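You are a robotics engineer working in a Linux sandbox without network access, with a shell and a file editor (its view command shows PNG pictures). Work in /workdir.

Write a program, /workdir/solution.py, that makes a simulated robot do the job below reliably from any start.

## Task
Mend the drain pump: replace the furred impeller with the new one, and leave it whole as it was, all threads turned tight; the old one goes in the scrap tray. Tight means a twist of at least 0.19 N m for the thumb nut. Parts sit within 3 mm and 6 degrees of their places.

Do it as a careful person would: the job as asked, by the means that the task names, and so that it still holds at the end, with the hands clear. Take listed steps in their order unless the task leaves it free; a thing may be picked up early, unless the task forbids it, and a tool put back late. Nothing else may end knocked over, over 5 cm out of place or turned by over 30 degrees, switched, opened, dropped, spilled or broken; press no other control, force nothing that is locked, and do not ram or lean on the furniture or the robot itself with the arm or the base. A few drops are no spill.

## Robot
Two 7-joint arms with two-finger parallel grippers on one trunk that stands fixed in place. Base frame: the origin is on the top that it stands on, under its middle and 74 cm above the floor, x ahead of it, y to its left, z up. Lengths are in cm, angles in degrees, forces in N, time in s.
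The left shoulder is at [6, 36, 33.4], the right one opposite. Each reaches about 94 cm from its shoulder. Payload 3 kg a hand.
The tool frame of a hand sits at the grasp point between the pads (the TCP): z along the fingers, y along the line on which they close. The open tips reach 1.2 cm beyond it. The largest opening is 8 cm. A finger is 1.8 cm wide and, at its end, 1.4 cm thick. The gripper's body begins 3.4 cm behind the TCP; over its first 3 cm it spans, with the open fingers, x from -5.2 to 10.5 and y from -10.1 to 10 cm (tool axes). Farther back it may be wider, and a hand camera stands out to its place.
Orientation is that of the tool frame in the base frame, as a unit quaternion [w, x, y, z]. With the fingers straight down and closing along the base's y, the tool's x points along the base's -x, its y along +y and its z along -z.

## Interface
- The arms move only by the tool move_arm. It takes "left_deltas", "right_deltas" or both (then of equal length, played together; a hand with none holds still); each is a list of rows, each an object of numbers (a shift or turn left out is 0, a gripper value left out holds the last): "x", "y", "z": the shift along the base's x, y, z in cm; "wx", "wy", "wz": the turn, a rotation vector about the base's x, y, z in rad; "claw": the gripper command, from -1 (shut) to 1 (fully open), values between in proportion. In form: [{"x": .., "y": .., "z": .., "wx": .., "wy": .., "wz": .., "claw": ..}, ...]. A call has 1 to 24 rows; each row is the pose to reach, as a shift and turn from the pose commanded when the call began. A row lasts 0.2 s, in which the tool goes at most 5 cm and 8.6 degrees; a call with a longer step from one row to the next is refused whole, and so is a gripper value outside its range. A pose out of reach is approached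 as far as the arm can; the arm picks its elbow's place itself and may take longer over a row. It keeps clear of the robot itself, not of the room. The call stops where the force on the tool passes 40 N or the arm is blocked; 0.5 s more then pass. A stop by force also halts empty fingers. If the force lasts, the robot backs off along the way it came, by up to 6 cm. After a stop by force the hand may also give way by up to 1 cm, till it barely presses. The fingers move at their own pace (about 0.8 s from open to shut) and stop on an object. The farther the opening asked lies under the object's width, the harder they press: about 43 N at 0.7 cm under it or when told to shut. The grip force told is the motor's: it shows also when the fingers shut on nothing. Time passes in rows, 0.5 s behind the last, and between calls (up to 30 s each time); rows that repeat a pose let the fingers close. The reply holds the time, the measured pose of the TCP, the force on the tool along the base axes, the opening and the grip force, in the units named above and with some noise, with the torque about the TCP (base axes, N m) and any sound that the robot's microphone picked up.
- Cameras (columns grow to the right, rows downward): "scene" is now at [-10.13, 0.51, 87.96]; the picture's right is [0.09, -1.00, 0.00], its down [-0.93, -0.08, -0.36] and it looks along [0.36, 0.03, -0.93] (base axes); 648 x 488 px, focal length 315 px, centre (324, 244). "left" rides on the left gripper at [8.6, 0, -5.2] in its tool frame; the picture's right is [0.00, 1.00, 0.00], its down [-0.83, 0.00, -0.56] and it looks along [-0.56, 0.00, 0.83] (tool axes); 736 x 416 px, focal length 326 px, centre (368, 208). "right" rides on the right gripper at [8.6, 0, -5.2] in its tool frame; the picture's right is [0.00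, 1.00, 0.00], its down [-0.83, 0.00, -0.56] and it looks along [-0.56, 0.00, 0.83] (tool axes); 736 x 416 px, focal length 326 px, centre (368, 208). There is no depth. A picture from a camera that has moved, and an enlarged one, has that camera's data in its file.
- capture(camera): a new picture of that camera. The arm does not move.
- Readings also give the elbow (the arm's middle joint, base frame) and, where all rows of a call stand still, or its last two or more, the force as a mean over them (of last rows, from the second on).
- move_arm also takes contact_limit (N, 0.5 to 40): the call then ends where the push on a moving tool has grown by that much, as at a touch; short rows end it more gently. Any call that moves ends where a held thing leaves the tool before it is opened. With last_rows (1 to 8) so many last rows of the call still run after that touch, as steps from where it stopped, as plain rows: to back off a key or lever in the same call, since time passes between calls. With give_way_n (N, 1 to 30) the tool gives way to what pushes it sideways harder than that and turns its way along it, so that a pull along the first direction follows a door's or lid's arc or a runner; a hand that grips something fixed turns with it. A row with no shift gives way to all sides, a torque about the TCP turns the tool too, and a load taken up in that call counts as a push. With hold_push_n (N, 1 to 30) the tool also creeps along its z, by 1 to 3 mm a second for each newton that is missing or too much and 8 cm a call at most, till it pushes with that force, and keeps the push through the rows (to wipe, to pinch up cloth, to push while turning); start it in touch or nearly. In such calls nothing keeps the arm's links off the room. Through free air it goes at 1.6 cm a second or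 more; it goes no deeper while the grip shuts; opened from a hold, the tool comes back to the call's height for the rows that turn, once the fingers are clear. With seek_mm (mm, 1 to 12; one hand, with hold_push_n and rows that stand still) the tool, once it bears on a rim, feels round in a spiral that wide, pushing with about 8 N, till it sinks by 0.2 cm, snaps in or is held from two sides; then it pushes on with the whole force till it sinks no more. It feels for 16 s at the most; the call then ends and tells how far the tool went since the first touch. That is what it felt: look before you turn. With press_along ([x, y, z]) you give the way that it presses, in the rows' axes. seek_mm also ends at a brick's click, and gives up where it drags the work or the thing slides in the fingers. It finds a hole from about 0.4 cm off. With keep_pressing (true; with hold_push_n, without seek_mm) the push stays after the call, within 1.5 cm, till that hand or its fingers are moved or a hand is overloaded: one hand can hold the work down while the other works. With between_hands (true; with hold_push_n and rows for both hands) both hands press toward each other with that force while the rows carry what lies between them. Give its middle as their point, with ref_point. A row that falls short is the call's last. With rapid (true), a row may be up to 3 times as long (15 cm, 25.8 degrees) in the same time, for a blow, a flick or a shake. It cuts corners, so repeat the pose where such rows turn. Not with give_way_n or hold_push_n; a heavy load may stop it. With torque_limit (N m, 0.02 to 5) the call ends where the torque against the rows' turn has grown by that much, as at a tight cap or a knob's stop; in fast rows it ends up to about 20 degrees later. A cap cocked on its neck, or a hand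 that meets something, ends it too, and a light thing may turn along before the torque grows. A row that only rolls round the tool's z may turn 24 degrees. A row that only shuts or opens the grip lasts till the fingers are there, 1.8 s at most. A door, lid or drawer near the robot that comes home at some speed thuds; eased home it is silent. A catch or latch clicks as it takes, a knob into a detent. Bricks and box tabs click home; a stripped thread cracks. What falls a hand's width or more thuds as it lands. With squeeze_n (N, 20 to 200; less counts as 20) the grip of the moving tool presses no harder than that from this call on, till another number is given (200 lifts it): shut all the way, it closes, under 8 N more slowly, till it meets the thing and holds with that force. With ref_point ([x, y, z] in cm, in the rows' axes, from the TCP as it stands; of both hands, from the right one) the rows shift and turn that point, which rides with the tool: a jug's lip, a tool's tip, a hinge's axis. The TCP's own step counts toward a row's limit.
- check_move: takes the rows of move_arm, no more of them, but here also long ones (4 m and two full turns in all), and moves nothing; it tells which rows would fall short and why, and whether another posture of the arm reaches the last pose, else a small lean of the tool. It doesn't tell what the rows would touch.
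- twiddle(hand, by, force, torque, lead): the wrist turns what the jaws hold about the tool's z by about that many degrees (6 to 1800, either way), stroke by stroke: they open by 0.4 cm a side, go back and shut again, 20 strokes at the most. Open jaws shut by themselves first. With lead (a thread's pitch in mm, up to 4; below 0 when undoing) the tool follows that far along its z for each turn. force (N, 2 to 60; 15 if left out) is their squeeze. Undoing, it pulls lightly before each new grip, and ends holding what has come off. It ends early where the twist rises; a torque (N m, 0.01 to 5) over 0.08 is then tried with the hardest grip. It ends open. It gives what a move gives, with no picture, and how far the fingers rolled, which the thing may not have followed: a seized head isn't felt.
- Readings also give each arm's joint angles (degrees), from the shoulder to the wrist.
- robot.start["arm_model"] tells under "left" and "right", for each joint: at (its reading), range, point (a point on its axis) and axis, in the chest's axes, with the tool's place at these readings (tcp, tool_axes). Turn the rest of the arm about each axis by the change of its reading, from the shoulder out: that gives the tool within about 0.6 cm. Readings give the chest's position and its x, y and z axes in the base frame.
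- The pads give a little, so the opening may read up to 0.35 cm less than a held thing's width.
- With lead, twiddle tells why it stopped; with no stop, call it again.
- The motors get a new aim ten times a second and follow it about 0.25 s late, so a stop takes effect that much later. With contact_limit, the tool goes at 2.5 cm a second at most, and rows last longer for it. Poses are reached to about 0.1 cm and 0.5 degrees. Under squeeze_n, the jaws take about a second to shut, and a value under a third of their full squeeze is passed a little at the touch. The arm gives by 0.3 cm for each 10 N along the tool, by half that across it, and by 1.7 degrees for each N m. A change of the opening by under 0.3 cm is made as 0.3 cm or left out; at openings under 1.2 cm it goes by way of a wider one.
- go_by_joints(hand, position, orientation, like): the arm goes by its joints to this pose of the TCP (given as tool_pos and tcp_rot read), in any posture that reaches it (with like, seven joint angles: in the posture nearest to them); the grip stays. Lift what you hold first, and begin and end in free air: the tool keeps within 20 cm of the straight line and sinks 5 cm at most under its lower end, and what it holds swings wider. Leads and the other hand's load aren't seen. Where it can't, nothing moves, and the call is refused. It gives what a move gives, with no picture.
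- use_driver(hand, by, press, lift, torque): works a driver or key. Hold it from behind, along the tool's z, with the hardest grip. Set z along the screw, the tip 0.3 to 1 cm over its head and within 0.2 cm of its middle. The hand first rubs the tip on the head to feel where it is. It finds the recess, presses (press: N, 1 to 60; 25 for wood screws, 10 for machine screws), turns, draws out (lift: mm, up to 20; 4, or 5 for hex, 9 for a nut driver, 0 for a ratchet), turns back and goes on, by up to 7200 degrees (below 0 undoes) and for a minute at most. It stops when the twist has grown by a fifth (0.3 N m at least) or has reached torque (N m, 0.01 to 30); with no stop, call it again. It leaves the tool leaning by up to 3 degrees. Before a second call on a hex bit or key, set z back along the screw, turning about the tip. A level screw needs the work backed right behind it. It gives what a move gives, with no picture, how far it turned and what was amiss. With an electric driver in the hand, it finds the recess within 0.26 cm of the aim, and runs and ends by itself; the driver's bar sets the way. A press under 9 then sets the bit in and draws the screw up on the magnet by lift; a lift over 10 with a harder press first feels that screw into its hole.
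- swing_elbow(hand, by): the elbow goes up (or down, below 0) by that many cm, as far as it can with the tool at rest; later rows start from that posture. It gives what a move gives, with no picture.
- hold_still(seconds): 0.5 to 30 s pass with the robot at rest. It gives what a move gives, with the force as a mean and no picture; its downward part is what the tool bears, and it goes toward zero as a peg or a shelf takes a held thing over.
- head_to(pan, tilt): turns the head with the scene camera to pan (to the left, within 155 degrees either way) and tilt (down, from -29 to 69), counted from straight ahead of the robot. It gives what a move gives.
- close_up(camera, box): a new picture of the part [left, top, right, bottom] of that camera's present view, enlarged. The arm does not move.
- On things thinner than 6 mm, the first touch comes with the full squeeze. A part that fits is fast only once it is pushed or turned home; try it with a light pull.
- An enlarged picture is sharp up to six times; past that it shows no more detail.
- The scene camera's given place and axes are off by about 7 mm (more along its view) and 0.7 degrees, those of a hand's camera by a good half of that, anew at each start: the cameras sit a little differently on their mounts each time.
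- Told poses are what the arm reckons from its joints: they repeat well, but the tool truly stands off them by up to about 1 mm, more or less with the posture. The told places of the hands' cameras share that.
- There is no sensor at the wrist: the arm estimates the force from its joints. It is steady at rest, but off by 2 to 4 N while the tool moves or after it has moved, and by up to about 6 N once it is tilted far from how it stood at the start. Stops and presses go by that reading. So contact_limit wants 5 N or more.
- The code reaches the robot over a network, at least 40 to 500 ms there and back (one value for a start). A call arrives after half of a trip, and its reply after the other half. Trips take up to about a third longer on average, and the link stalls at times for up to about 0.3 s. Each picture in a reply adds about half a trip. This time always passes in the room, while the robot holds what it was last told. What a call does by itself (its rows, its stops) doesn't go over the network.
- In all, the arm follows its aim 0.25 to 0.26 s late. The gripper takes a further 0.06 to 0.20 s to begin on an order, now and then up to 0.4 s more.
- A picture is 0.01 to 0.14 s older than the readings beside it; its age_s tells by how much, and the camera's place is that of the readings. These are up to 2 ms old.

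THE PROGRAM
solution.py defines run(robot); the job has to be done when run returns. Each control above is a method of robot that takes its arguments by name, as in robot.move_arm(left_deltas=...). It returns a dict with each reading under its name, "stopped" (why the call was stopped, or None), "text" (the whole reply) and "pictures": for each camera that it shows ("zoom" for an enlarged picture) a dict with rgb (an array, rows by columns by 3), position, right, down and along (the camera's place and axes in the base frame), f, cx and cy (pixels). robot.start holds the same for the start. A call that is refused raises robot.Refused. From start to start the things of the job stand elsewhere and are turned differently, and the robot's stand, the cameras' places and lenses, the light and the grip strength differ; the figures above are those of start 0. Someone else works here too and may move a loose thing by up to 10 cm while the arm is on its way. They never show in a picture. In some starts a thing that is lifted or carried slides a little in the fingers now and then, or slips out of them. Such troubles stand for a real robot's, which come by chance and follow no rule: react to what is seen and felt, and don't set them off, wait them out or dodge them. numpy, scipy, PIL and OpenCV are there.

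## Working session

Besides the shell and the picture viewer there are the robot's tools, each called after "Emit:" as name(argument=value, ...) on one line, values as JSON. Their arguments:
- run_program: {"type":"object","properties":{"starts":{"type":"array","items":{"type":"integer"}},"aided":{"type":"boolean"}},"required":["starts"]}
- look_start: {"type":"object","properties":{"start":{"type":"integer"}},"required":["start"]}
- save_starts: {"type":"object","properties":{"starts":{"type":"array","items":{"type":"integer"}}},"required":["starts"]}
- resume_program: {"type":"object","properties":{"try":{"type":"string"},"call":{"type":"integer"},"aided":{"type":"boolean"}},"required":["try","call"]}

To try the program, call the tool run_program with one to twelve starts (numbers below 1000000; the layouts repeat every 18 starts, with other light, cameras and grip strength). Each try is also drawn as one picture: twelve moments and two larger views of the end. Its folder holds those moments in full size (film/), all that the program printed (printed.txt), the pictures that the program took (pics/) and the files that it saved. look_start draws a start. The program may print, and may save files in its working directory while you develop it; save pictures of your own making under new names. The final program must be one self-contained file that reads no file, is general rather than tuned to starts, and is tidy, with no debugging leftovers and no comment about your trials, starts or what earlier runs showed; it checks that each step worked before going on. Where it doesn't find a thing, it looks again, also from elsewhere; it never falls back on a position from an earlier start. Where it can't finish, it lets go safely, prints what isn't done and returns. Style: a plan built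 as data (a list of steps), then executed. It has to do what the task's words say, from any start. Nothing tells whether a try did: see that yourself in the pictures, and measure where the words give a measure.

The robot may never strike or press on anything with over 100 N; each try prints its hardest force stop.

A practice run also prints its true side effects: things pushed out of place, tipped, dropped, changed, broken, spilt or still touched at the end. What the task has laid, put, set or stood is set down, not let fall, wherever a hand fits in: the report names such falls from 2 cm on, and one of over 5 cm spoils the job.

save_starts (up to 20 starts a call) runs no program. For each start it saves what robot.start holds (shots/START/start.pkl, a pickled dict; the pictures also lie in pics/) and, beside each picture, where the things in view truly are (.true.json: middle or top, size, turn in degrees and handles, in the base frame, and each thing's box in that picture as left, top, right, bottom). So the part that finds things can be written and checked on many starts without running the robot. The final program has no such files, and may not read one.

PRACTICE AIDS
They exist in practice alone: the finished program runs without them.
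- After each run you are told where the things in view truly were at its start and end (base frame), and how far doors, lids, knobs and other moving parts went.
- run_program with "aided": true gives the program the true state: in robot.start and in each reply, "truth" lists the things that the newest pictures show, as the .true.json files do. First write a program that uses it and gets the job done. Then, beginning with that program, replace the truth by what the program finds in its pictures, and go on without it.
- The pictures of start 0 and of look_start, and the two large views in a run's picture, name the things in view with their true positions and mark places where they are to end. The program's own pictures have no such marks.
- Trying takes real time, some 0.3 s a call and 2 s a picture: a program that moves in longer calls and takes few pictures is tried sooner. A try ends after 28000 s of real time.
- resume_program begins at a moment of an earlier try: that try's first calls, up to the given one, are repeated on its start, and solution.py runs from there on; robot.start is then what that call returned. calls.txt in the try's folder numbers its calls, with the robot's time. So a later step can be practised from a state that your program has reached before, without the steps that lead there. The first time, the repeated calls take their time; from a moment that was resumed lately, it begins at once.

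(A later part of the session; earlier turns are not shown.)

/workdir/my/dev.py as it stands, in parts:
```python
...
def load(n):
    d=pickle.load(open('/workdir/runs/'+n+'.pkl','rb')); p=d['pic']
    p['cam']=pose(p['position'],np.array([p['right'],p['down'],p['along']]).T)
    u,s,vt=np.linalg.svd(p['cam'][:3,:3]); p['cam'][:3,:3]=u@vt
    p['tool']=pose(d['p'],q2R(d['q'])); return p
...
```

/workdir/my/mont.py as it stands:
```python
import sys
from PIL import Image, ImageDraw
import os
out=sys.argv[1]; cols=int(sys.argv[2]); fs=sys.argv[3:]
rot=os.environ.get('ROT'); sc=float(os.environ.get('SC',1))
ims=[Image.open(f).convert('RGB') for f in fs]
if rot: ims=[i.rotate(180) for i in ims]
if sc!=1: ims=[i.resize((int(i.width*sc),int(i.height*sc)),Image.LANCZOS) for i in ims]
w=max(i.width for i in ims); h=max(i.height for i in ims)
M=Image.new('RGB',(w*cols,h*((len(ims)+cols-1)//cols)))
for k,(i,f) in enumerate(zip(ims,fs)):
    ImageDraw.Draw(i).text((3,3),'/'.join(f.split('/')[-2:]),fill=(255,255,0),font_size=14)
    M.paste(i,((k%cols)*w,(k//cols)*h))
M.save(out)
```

View /workdir/my/m0.png

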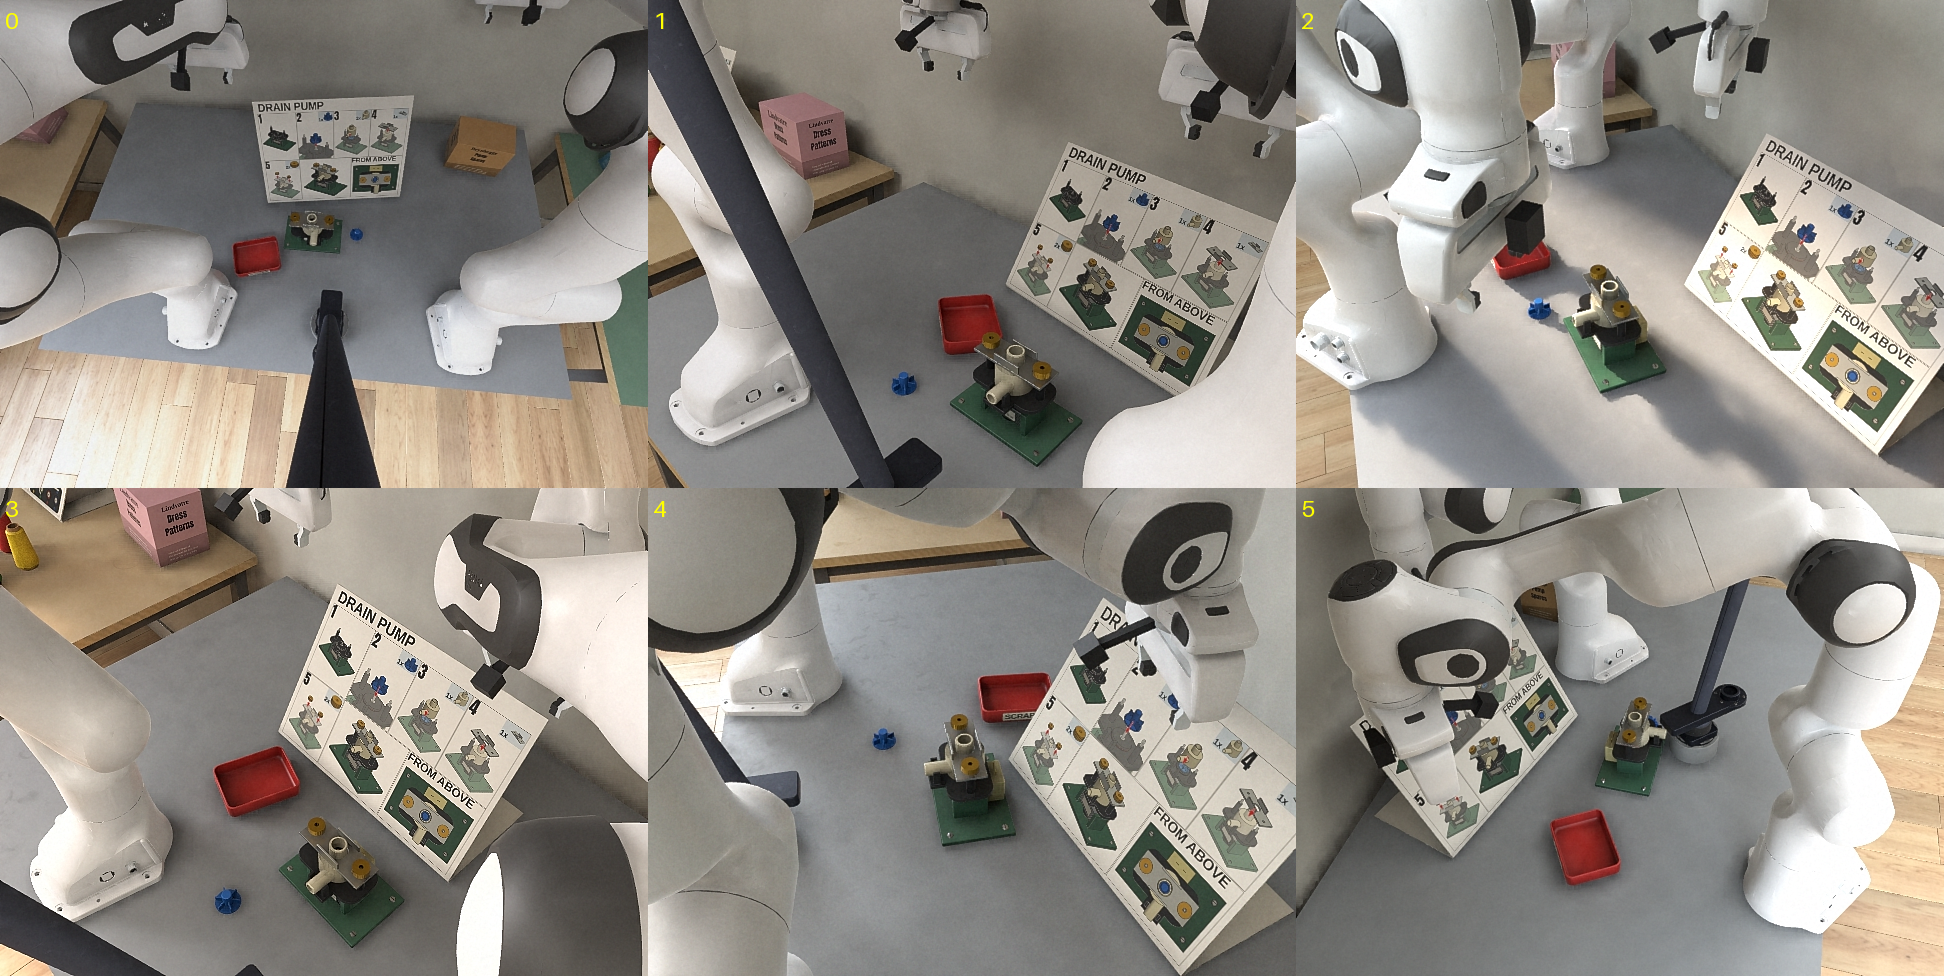

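View /workdir/my/m1.png

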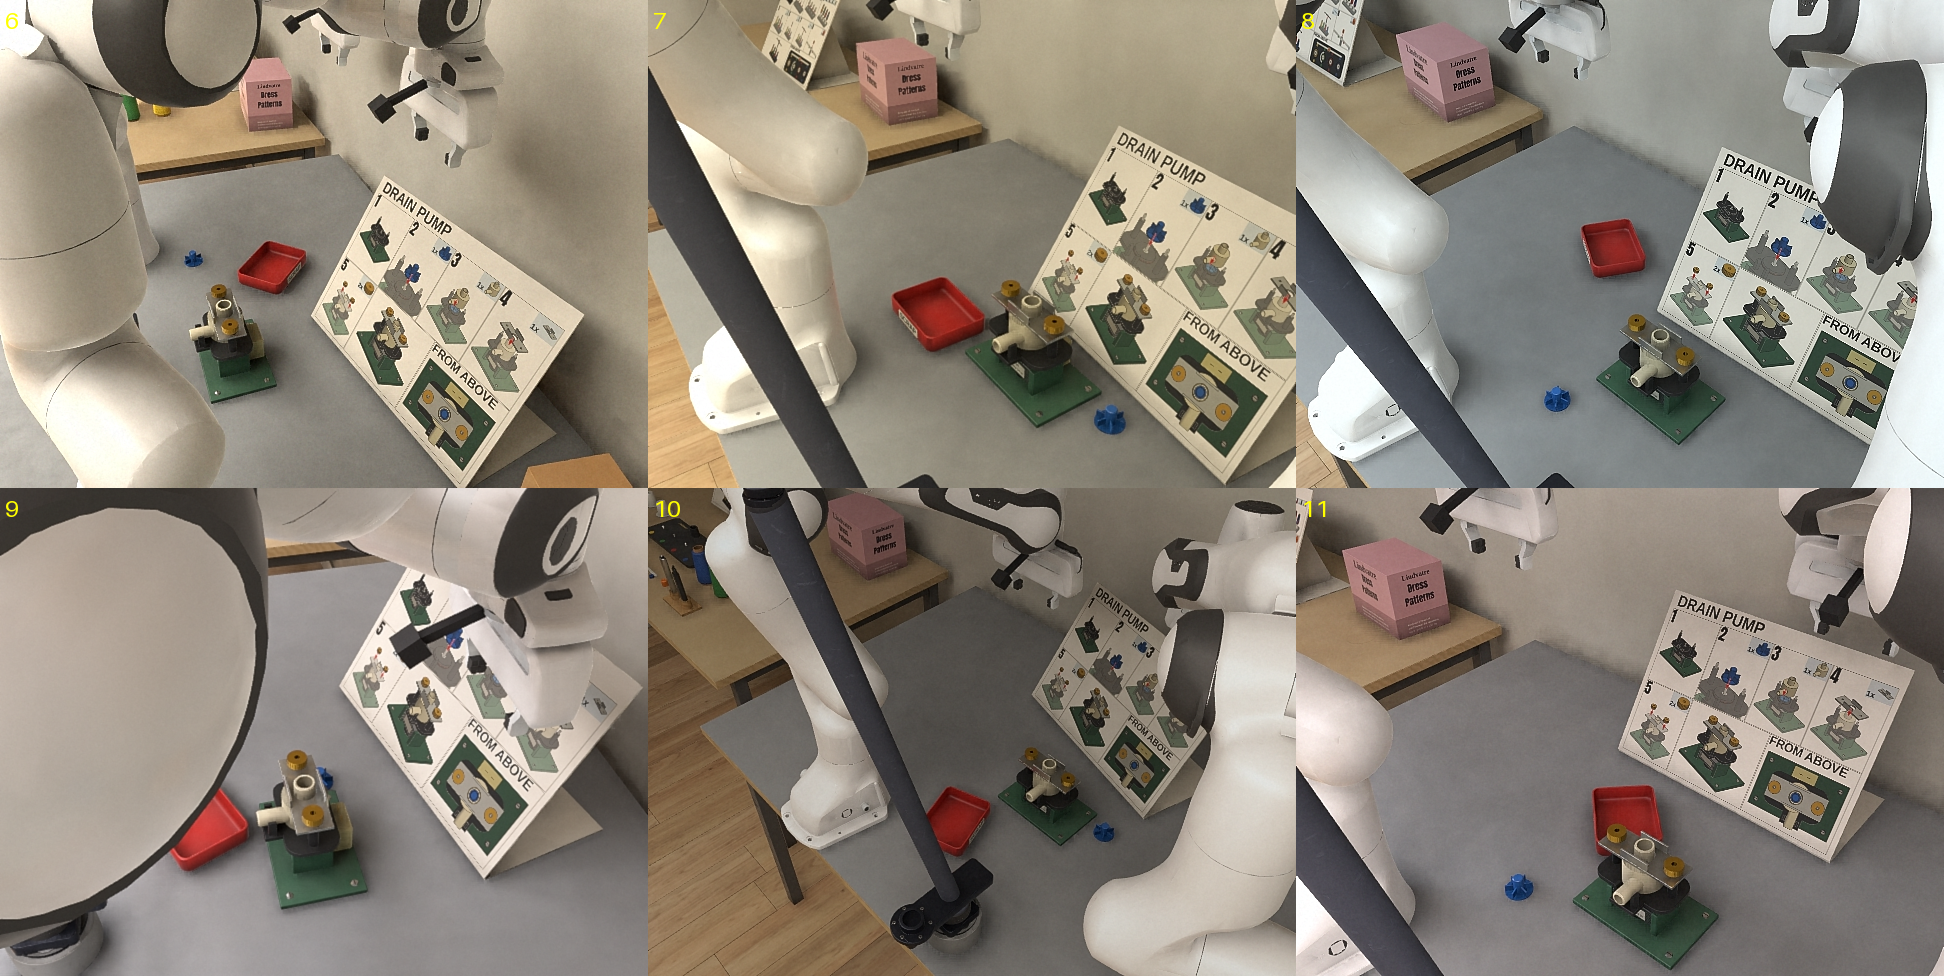

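View /workdir/my/m2.png

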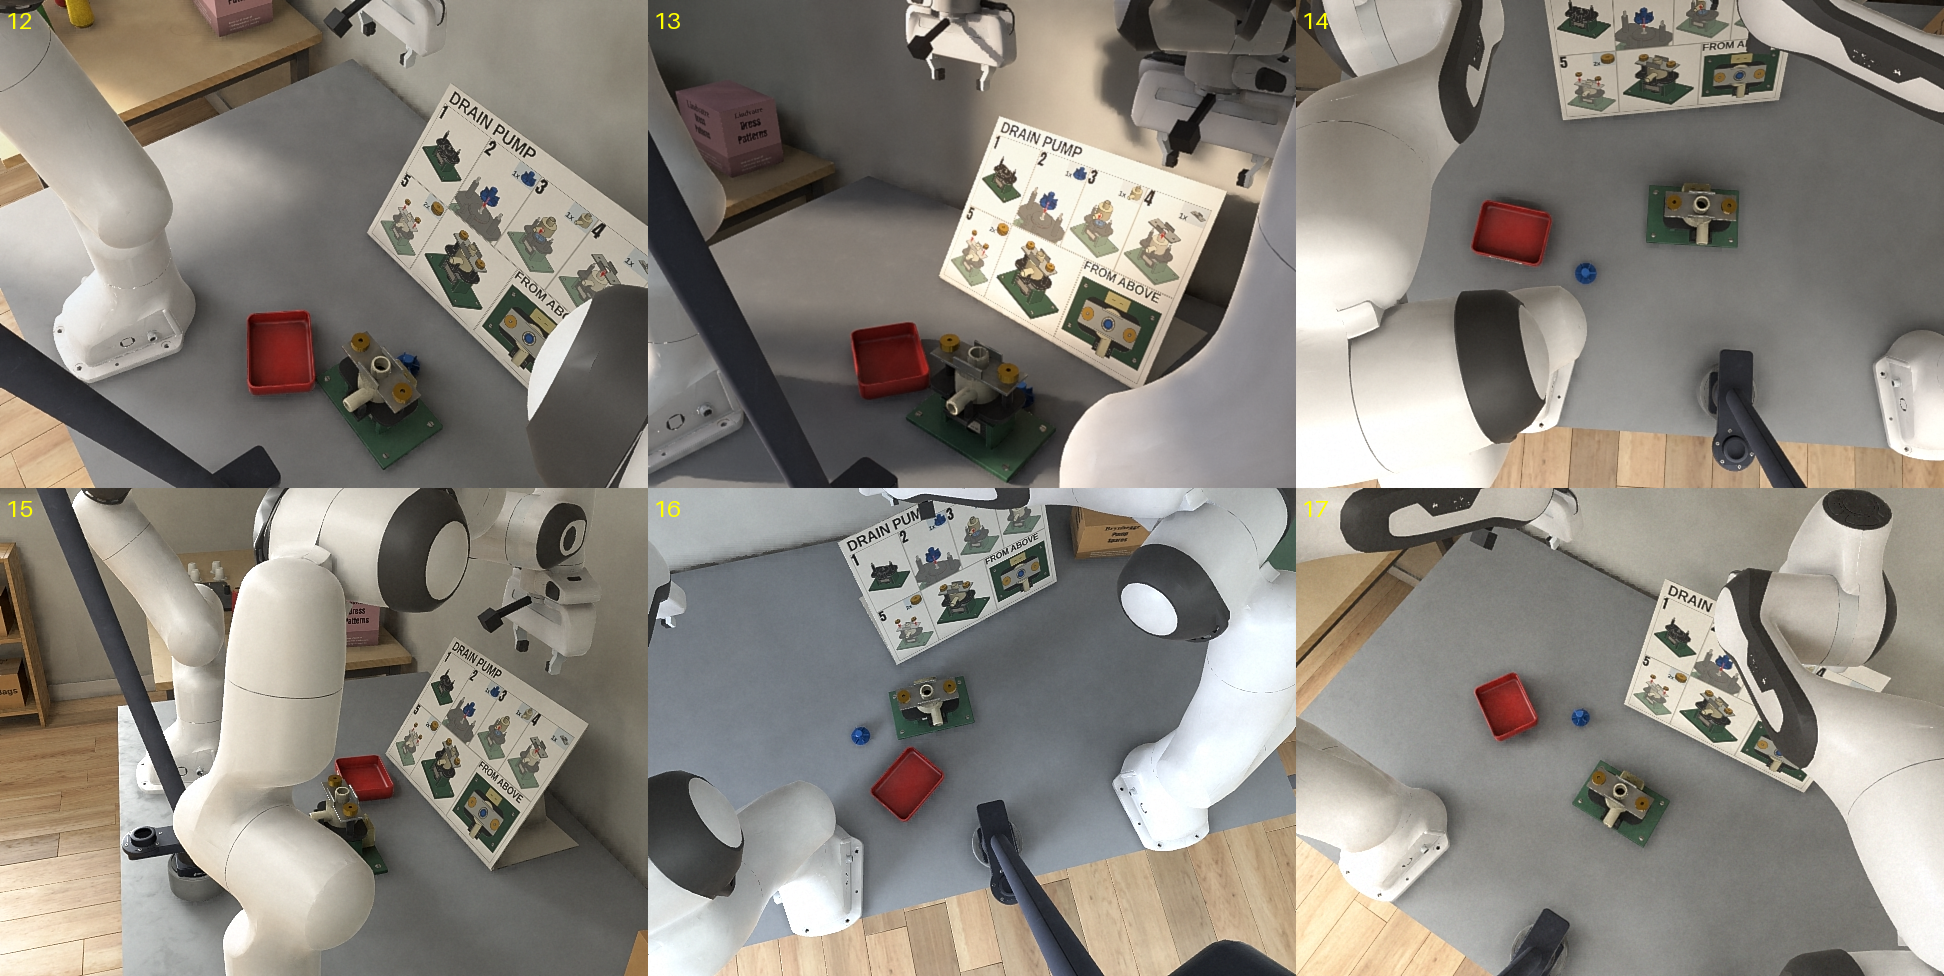

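```bash
cd /workdir && python3 -c "
import json,glob
for s in range(18):
    d={}
    for f in glob.glob(f'shots/{s}/pics/*.true.json'):
        for t in json.load(open(f))['things']:
            d.setdefault(t['name'],t)
    def g(n):
        t=d.get(n)
        if not t: return '-'
        c=t.get('centre',t.get('top')); return '(%.1f,%.1f) %d'%(c[0],c[1],t['yaw'])
    print(s,'plate',g('clamp plate'),'imp',g('new impeller'),'tray',g('scrap tray'),'leaf',g('drain pump leaflet'),[k for k in d if k not in('clamp plate','new impeller','scrap tray','drain pump leaflet','thumb nut','pump housing')])
"; SC=0.85 python3 my/mont.py my/v.png 3 runs/005_start1/a1.png runs/005_start1/a2.png runs/005_start1/a3.png runs/005_start1/a1z.png runs/005_start1/a2z.png runs/005_start1/a3z.png runs/010_start1/plate0z.png runs/010_start1/plate1z.png runs/010_start1/plate2z.png
```

```text
0 plate (26.0,7.0) -90 imp (27.7,-6.1) -73 tray (17.4,22.6) -74 leaf (48.5,3.0) -82 ['pump spares box']
1 plate (26.0,2.0) -90 imp (19.0,18.6) -126 tray (36.2,20.7) -129 leaf (58.0,2.8) -97 []
2 plate (38.2,-22.6) -45 imp (23.9,-19.5) 52 tray - leaf (67.6,-7.8) -35 []
3 plate (26.0,7.0) -90 imp (12.0,16.5) -49 tray (28.7,30.9) 162 leaf (48.8,17.2) -90 []
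4 plate (31.0,2.0) -90 imp (19.5,17.2) -96 tray (43.7,22.5) -6 leaf (54.7,-8.5) -73 ['pump spares box']
5 plate (12.7,-2.8) -135 imp (4.7,-9.8) -49 tray (31.9,11.3) 77 leaf (39.5,-18.1) -150 []
6 plate (21.0,-3.0) -90 imp (19.6,28.1) -154 tray (34.7,18.6) 46 leaf (51.2,-16.0) -79 []
7 plate (31.0,17.0) -90 imp (34.5,4.3) -129 tray (26.6,34.2) -91 leaf (50.0,10.1) -95 []
8 plate (31.0,7.0) -90 imp (19.2,16.9) -76 tray (49.6,35.2) -122 leaf (54.0,-2.1) -88 []
9 plate (31.0,7.0) -90 imp (35.3,18.1) -10 tray (17.2,13.9) 113 leaf (56.9,19.4) -78 []
10 plate (31.0,7.0) -90 imp (34.4,-5.1) 150 tray (14.8,16.1) 18 leaf (57.5,9.4) -106 ['pump spares box']
11 plate (31.0,7.0) -90 imp (22.9,22.8) -39 tray (42.6,19.6) 45 leaf (66.2,12.4) -92 []
12 plate (26.0,2.0) -90 imp (34.0,4.4) -56 tray (18.8,16.7) -120 leaf (55.3,8.4) -87 []
13 plate (26.0,2.0) -90 imp (34.2,0.8) 38 tray (27.4,19.7) 53 leaf (57.3,7.9) -97 ['pump spares box']
14 plate (31.0,7.0) -90 imp (19.5,26.2) 94 tray (25.9,40.2) -99 leaf (61.7,13.6) -81 ['furred impeller']
15 plate (26.0,2.0) -90 imp - tray (36.6,21.2) -95 leaf (56.8,11.1) -84 []
16 plate (31.0,7.0) -90 imp (28.7,23.1) -160 tray (15.9,15.1) 127 leaf (58.2,-5.0) -73 ['furred impeller']
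17 plate (31.0,2.0) -90 imp (43.0,19.3) 76 tray (36.4,34.0) -122 leaf (61.3,-7.6) -87 ['furred impeller']
```

View /workdir/my/v.png

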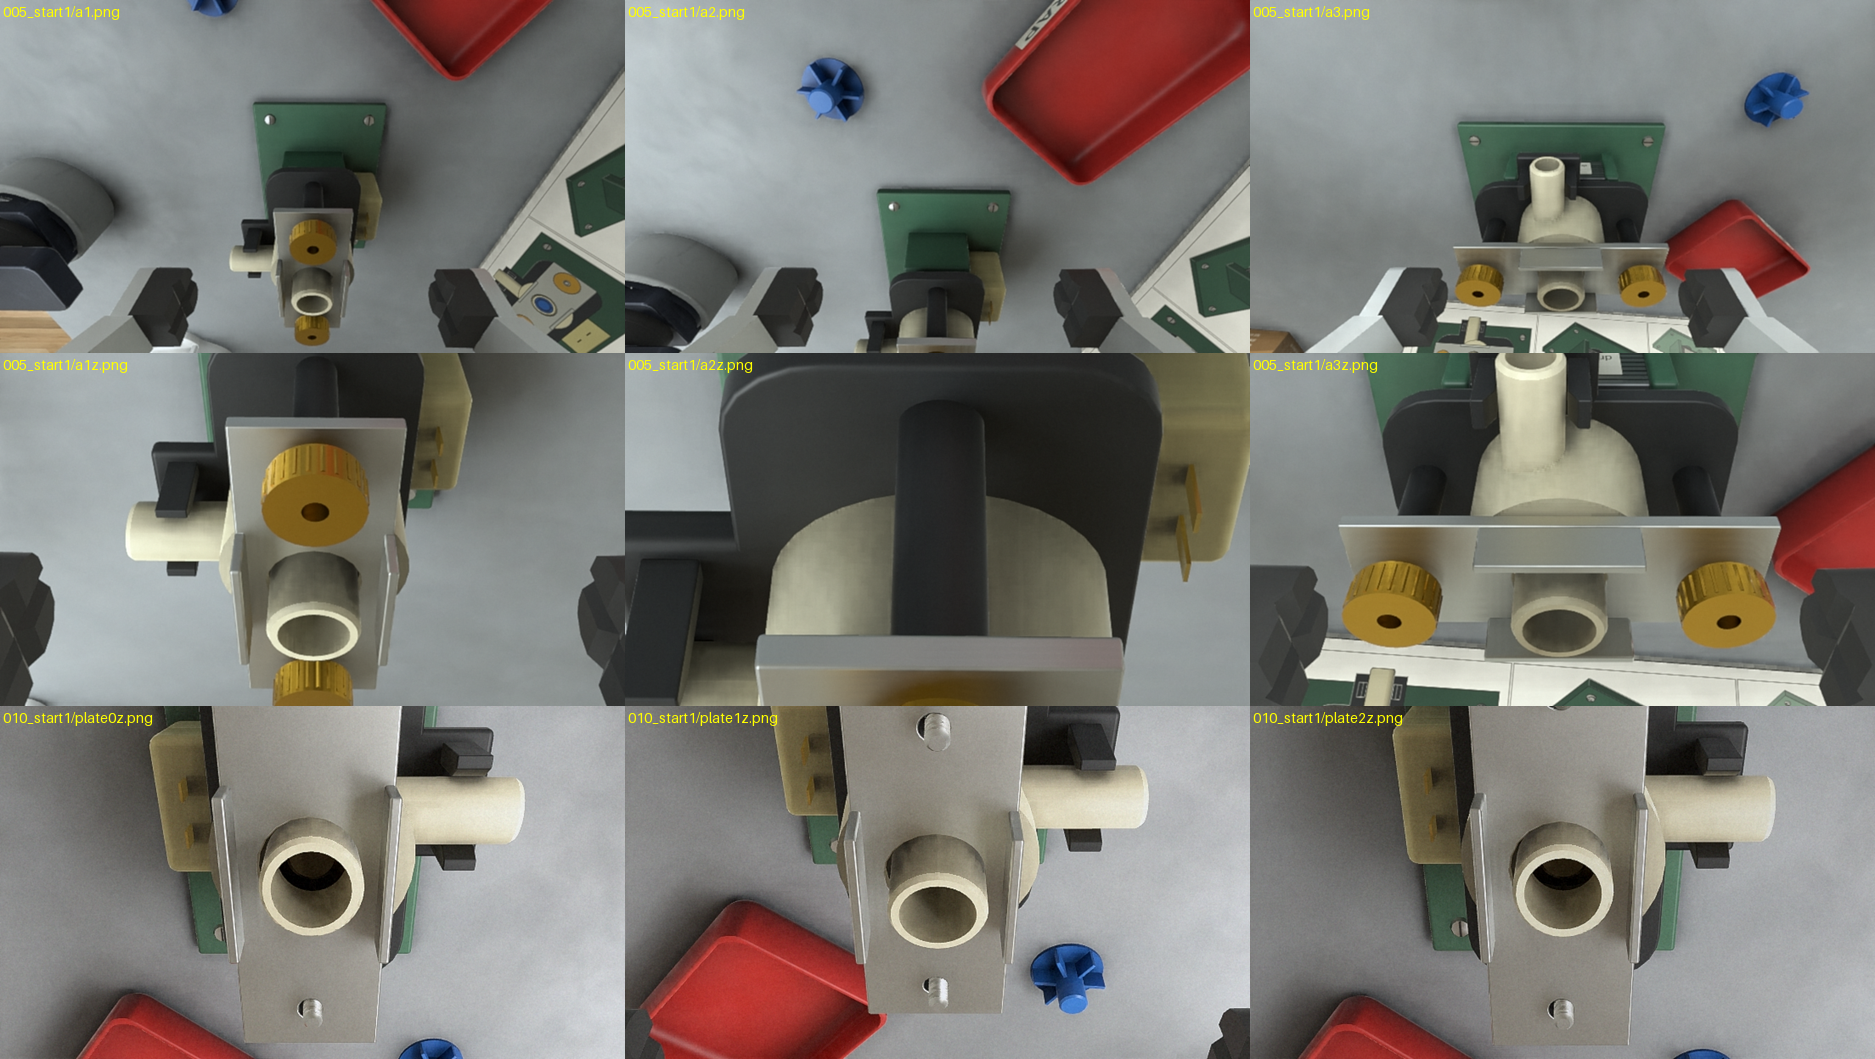

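```bash
cd /workdir && SC=0.85 python3 my/mont.py my/v.png 3 runs/010_start1/{hous0z,hous1z,hous1,imp0z,imp1z,impb1z}.png runs/011_start1/{shaft0z,shaft1z,shaftb1z}.png runs/012_start1/{new0z,new_over,new_overz}.png; SC=0.85 python3 my/mont.py my/v2.png 3 runs/007_start1/{u,uz}.png runs/014_start1/{nut_over,plate_over}.png runs/010_start1/{plate_held,hous_held,lay_nutA,lay_plate,lay_hous}.png runs/011_start1/{old_held,tray2}.png runs/012_start1/new_held.png
```

```text
(no output)
```

View /workdir/my/v.png

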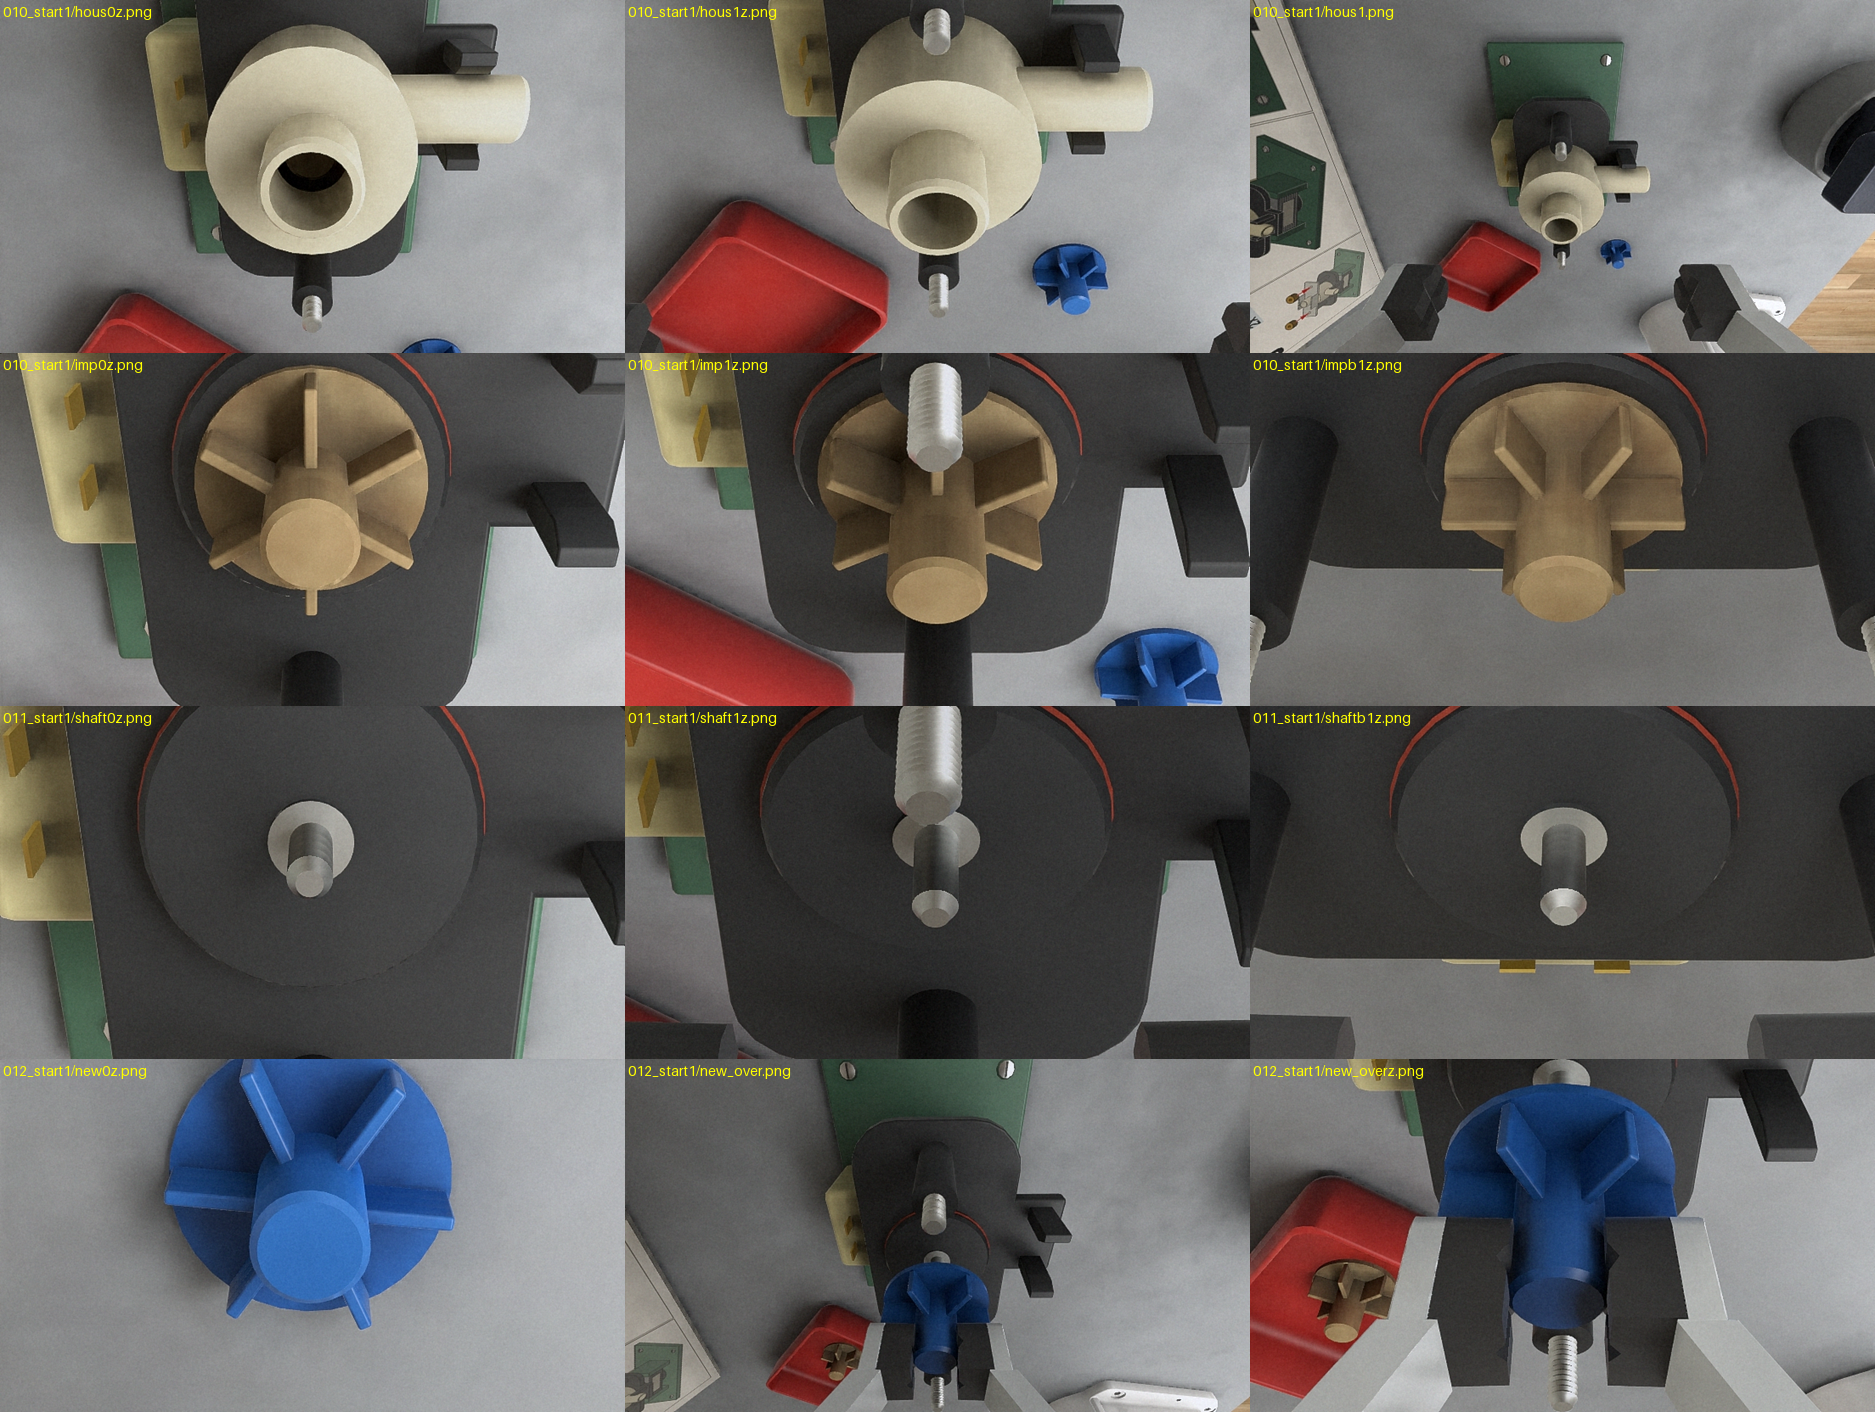

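View /workdir/my/v2.png

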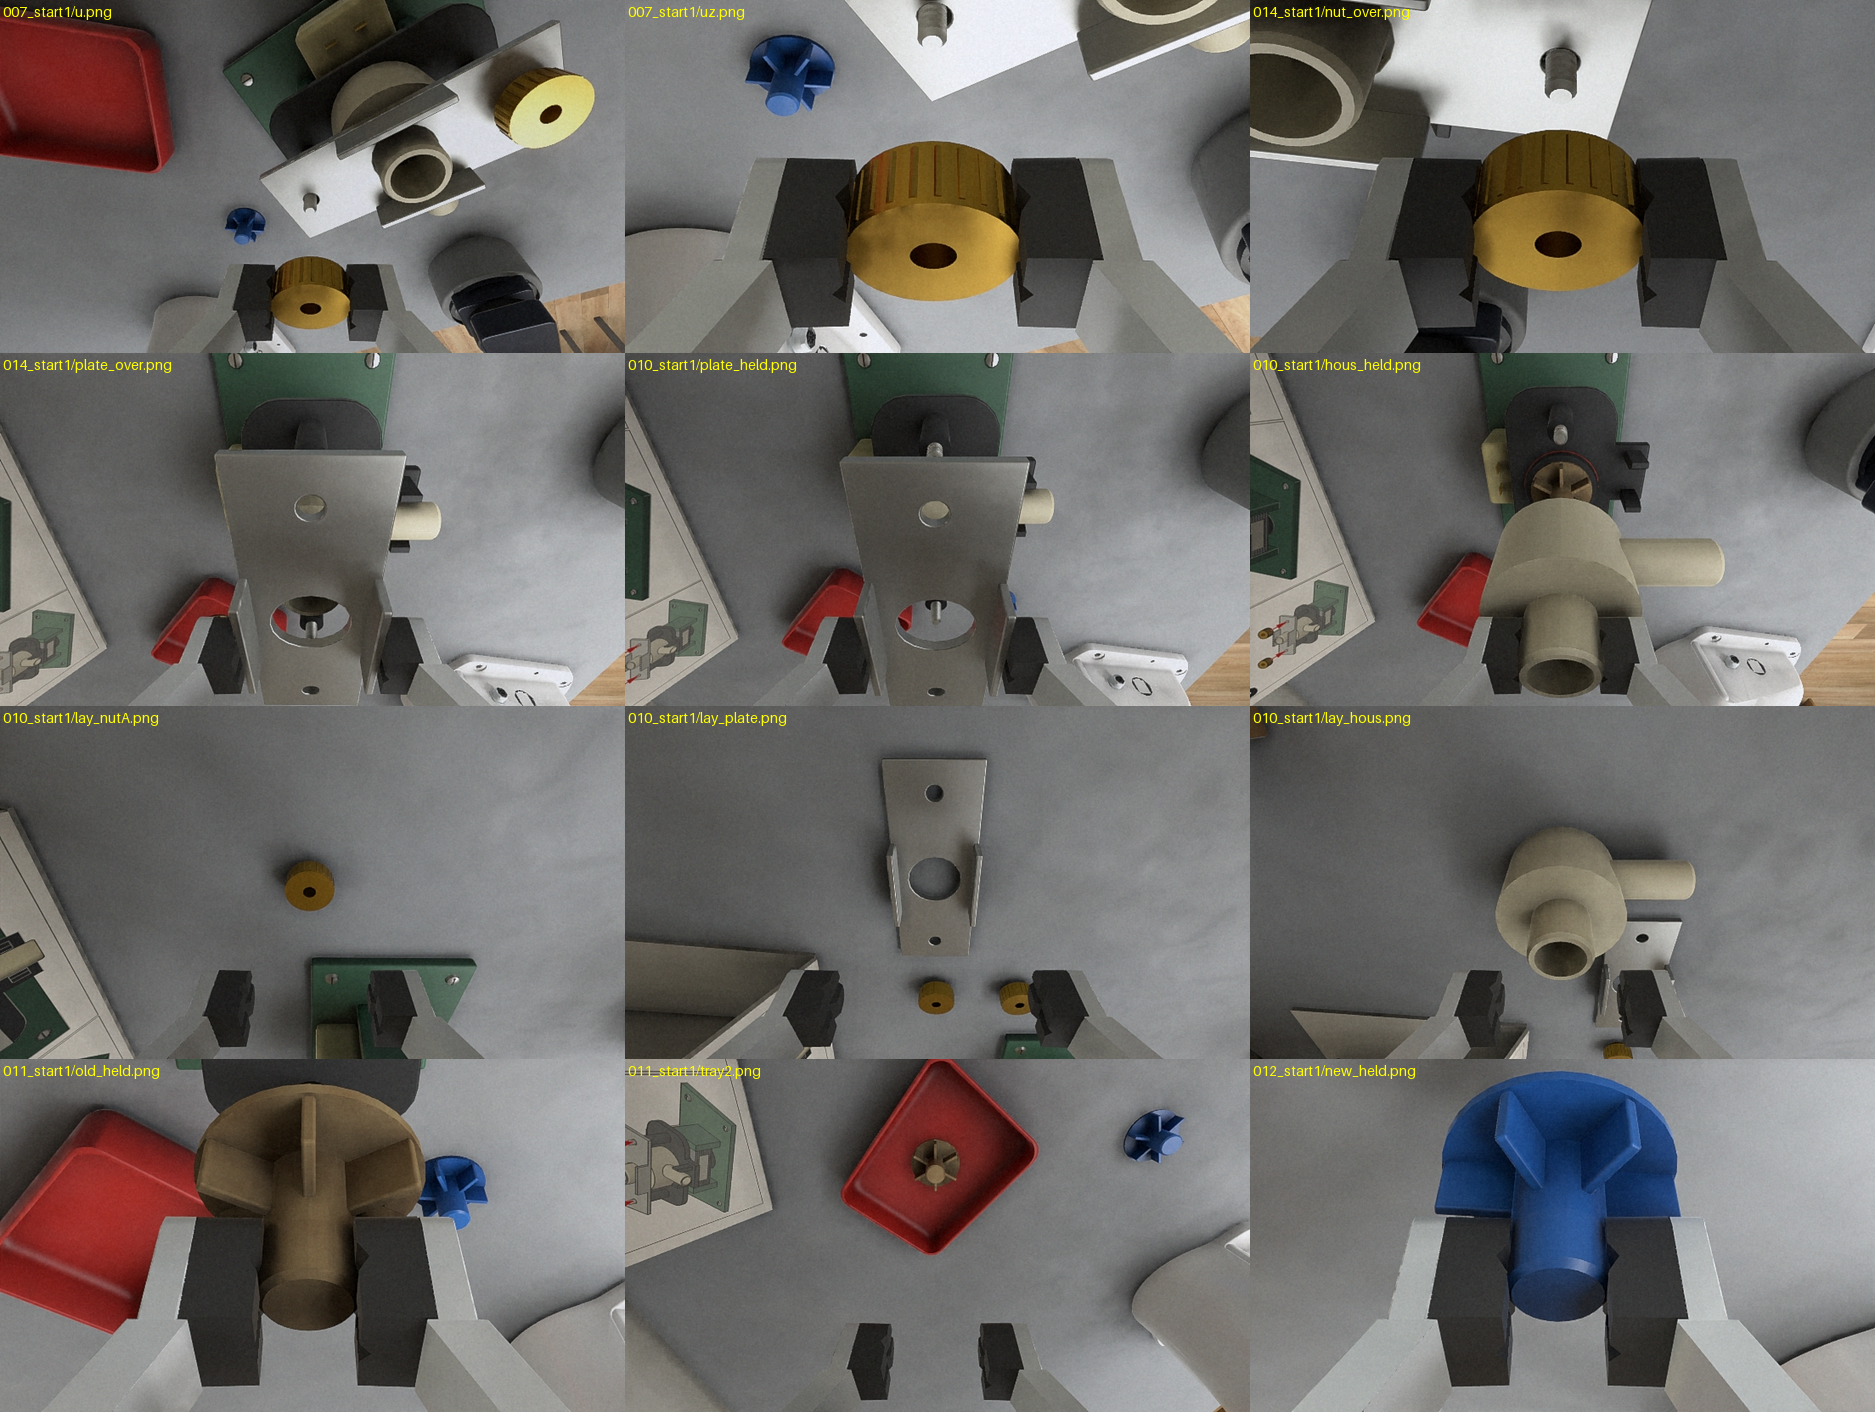

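```bash
cd /workdir && python3 -c "
import pickle,numpy as np
d=pickle.load(open('shots/1/start.pkl','rb'))
print(d.keys())
import pprint; pprint.pprint(d['arm_model'],width=200,compact=True)
for s in range(18):
    d=pickle.load(open(f'shots/{s}/start.pkl','rb'))
    print(s,d['left_tool_pos'],d['right_tool_pos'],d['left_joint angles'],d['right_joint angles'],d.get('chest position'),np.round(d['pictures']['scene']['position'],0))
"; tail -25 solution.py
```

```text
dict_keys(['stopped', 'text', 'time', 'left_tool_pos', 'left_tcp_rot', 'left_contact_force', 'left_ft_torque', 'left_width', 'left_gripper_force', 'left_joint angles', 'left_elbow', 'right_tool_pos', 'right_tcp_rot', 'right_contact_force', 'right_ft_torque', 'right_width', 'right_gripper_force', 'right_joint angles', 'right_elbow', 'chest position', 'chest axes', 'pictures', 'arm_model'])
{'left': {'at': [-9.15, -11.97, 0.03, 123.84, -0.01, 68.07, -9.18],
          'axis': [[0.0, 0.0, -1.0], [-0.1591, 0.9873, 0.0], [0.2047, 0.033, -0.9783], [-0.1586, 0.9873, 0.0001], [-0.9163, -0.1472, 0.3725], [-0.1585, 0.9874, 0.0003], [-0.001, -0.0004, 1.0]],
          'point': [[6.0, 36.0, 0.0], [6.0, 36.0, 0.0], [-0.47, 34.96, 30.92], [7.5, 36.24, 32.63], [45.72, 42.38, 25.98], [45.72, 42.38, 25.98], [54.42, 43.78, 15.29]],
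          'range': [[-164.0, 164.0], [-99.0, 99.0], [-164.0, 164.0], [6.0, 174.0], [-164.0, 164.0], [-33.0, 179.0], [-209.0, 119.0]],
          'slides': [False, False, False, False, False, False, False],
          'tcp': [54.43, 43.78, 5.29],
          'tool_axes': [[-1.0, 0.0011, -0.001], [0.0011, 1.0, 0.0004], [0.001, 0.0004, -1.0]]},
 'right': {'at': [23.68, -4.18, 4.62, 113.71, 0.36, 70.43, 28.16],
           'axis': [[0.0, 0.0, 1.0], [-0.4017, 0.9158, 0.0], [-0.0668, -0.0293, 0.9973], [-0.4739, 0.8805, -0.0059], [0.8307, 0.4449, -0.3345], [-0.4721, 0.8815, 0.0], [0.0004, 0.0002, -1.0]],
           'point': [[6.0, -36.0, 0.0], [6.0, -36.0, 0.0], [3.89, -36.93, 31.52], [11.13, -33.02, 32.12], [45.44, -14.59, 27.05], [45.44, -14.59, 27.05], [53.2, -10.43, 16.35]],
           'range': [[-164.0, 164.0], [-99.0, 99.0], [-164.0, 164.0], [6.0, 174.0], [-164.0, 164.0], [-33.0, 179.0], [-209.0, 119.0]],
           'slides': [False, False, False, False, False, False, False],
           'tcp': [53.21, -10.43, 6.35],
           'tool_axes': [[-1.0, -0.0001, -0.0004], [-0.0001, 1.0, 0.0002], [0.0004, 0.0002, -1.0]]}}
0 [43.39, 30.32, 40.21] [69.46, -36.05, 39.01] [3.0, -32.8, 4.7, 139.9, 2.7, 72.8, 6.3] [-3.2, 13.6, 3.6, 92.2, -0.9, 74.2, 0.6] [-0.0, -0.0, 33.42] [-10.   1.  88.]
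1 [54.44, 43.79, 38.7] [53.23, -10.43, 39.76] [-9.2, -12.0, 0.0, 123.8, 0.0, 68.1, -9.2] [23.7, -4.2, 4.6, 113.7, 0.4, 70.4, 28.2] [-0.01, -0.01, 33.4] [-26. -38.  70.]
2 [48.18, -5.49, 37.66] [35.86, -47.13, 33.17] [39.6, 6.1, 5.2, 104.3, -0.6, 69.8, 45.0] [-20.8, -42.6, 0.3, 157.0, 0.2, 65.6, -20.7] [0.0, -0.01, 33.43] [ 65. -88.  72.]
3 [48.29, 44.77, 36.71] [48.5, -1.95, 35.3] [-10.7, -21.6, -1.0, 136.1, -0.3, 65.6, -11.4] [33.2, -1.5, 5.5, 117.1, 0.2, 64.3, 38.6] [-0.01, -0.0, 33.39] [ -6. -26.  89.]
4 [44.87, 28.1, 34.7] [51.58, -12.21, 30.27] [7.4, -27.4, 3.8, 144.0, 1.8, 63.3, 9.9] [-5.7, -4.6, 32.7, 127.7, 3.0, 56.1, 25.3] [-0.0, 0.02, 33.4] [ 21. -64.  77.]
5 [54.4, 13.14, 37.94] [43.31, -21.9, 34.72] [20.4, -3.9, 4.7, 116.1, 0.3, 67.9, 25.1] [34.9, -27.6, -13.0, 143.5, -6.7, 63.7, 26.4] [0.0, -0.02, 33.38] [ 61.  75. 103.]
6 [55.99, 40.94, 37.53] [53.7, -7.92, 38.21] [-5.1, -9.5, -0.5, 123.0, -0.1, 66.5, -5.6] [25.9, -0.9, 4.6, 112.1, 0.1, 68.8, 30.4] [-0.01, -0.01, 33.4] [ 12. -73.  73.]
7 [39.13, 53.78, 36.14] [62.58, 1.69, 35.8] [-27.9, -31.9, -0.3, 145.4, -0.2, 66.5, -28.1] [30.3, 23.2, 4.3, 82.9, -1.8, 73.9, 34.6] [-0.01, 0.0, 33.4] [-11. -35.  63.]
8 [47.53, 44.4, 36.66] [58.3, -1.57, 34.85] [-10.4, -23.1, -1.0, 137.5, -0.4, 65.6, -11.2] [28.8, 13.0, 5.0, 99.1, -1.2, 67.9, 34.2] [0.02, -0.01, 33.4] [-19. -34.  83.]
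9 [43.8, 36.34, 35.67] [48.5, -1.22, 30.49] [-0.4, -31.3, -0.1, 145.7, -0.1, 65.7, -0.5] [34.8, 1.8, 4.6, 120.5, -0.2, 57.7, 39.4] [0.01, 0.01, 33.41] [ 21. -46.  71.]
10 [47.13, 27.51, 33.46] [55.53, -7.21, 31.54] [6.6, -22.2, 4.7, 141.5, 2.0, 60.8, 10.1] [25.1, 5.2, 5.2, 114.5, -0.5, 60.3, 30.7] [-0.0, -0.01, 33.4] [-38. -46. 104.]
11 [39.55, 39.82, 40.68] [62.15, -2.7, 33.49] [-3.0, -40.6, -2.8, 144.7, -1.9, 75.9, -4.7] [26.1, 18.3, 5.4, 93.6, -1.9, 68.1, 31.9] [-0.01, 0.01, 33.4] [-17. -30.  73.]
12 [51.31, 35.84, 33.71] [61.53, -13.15, 39.01] [-0.2, -16.4, 0.4, 135.7, 0.1, 60.6, 0.2] [17.9, 7.3, 4.8, 100.7, -0.6, 72.0, 22.9] [-0.01, -0.01, 33.41] [ -5. -29.  94.]
13 [58.32, 31.29, 34.38] [51.83, -13.09, 32.99] [2.9, -4.3, 2.2, 121.9, 0.1, 62.4, 5.0] [21.1, -5.7, 5.3, 125.6, 0.6, 60.1, 26.1] [-0.01, -0.01, 33.41] [-24. -36.  65.]
14 [45.88, 49.09, 30.07] [51.98, 5.25, 37.62] [-19.0, -20.1, 0.8, 144.8, 0.4, 55.2, -18.5] [37.8, 10.8, 4.5, 98.1, -0.9, 71.2, 42.5] [-0.01, 0.0, 33.41] [  7.  20. 106.]
15 [42.38, 30.05, 38.79] [56.72, -2.89, 37.1] [7.5, -34.2, 1.5, 143.2, 0.9, 71.1, 8.5] [28.4, 8.6, 5.1, 101.8, -0.8, 69.6, 33.6] [-0.0, 0.01, 33.41] [ -4. -91.  80.]
16 [45.07, 49.81, 32.31] [61.45, 0.34, 30.13] [-19.2, -22.6, -0.2, 143.6, -0.1, 59.0, -19.4] [28.9, 21.5, 5.0, 93.8, -2.0, 64.7, 34.5] [-0.0, 0.0, 33.39] [ -4.   5. 107.]
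17 [55.15, 34.3, 36.92] [58.28, -9.27, 33.36] [3.0, -11.1, -1.0, 125.5, -0.2, 65.6, 2.2] [22.2, 6.7, 5.1, 109.8, -0.6, 63.6, 27.6] [0.01, -0.0, 33.4] [ 12. -10. 103.]
        d=Rz(yaw)@np.array([1.,0,0])
        A.go(np.array(P)+[0,0,h]+d*(3-back),down(yaw))
        A.snap(f'{name}{i}'); 
        try: zoom_at(A,f'{name}{i}z',P,half)
        except Exception as e: print('zoom',e)

def run(robot):
    A=Arm(robot,'right')
    def T(n): return [x['yaw'] for x in things(robot.capture(camera='right')) if x['name']==n and x['centre'][2]>5][0]
    def sweep(step,n,tag,truth=False):
        out=[];ys=[]
        for k in range(n):
            o=roll(A,step); out.append(o['right_ft_torque'][2])
            if truth and k%2: ys.append(T('thumb nut'))
        print(tag,out,ys,'yaw %.1f'%yaw_of(A.rot()))
    A.go(claw=claw(3.2)); roll(A,70); roll(A,-10)
    sweep(-3,12,'open-'); roll(A,46); roll(A,-10)
    sweep(-3,12,'open-'); roll(A,46); roll(A,-10)
    A.go(claw=-1); sweep(-3,12,'shut-'); print(T('thumb nut'))
    A.go(claw=claw(3.2)); roll(A,-10); roll(A,10)
    sweep(2,10,'open+'); roll(A,-30); roll(A,10)
    A.go(claw=-1); sweep(2,10,'shut+',True)
    sweep(-2,14,'shut-',True)
    A.go(claw=claw(3.2)); roll(A,38); roll(A,-10)
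    sweep(-2,14,'open-')
```

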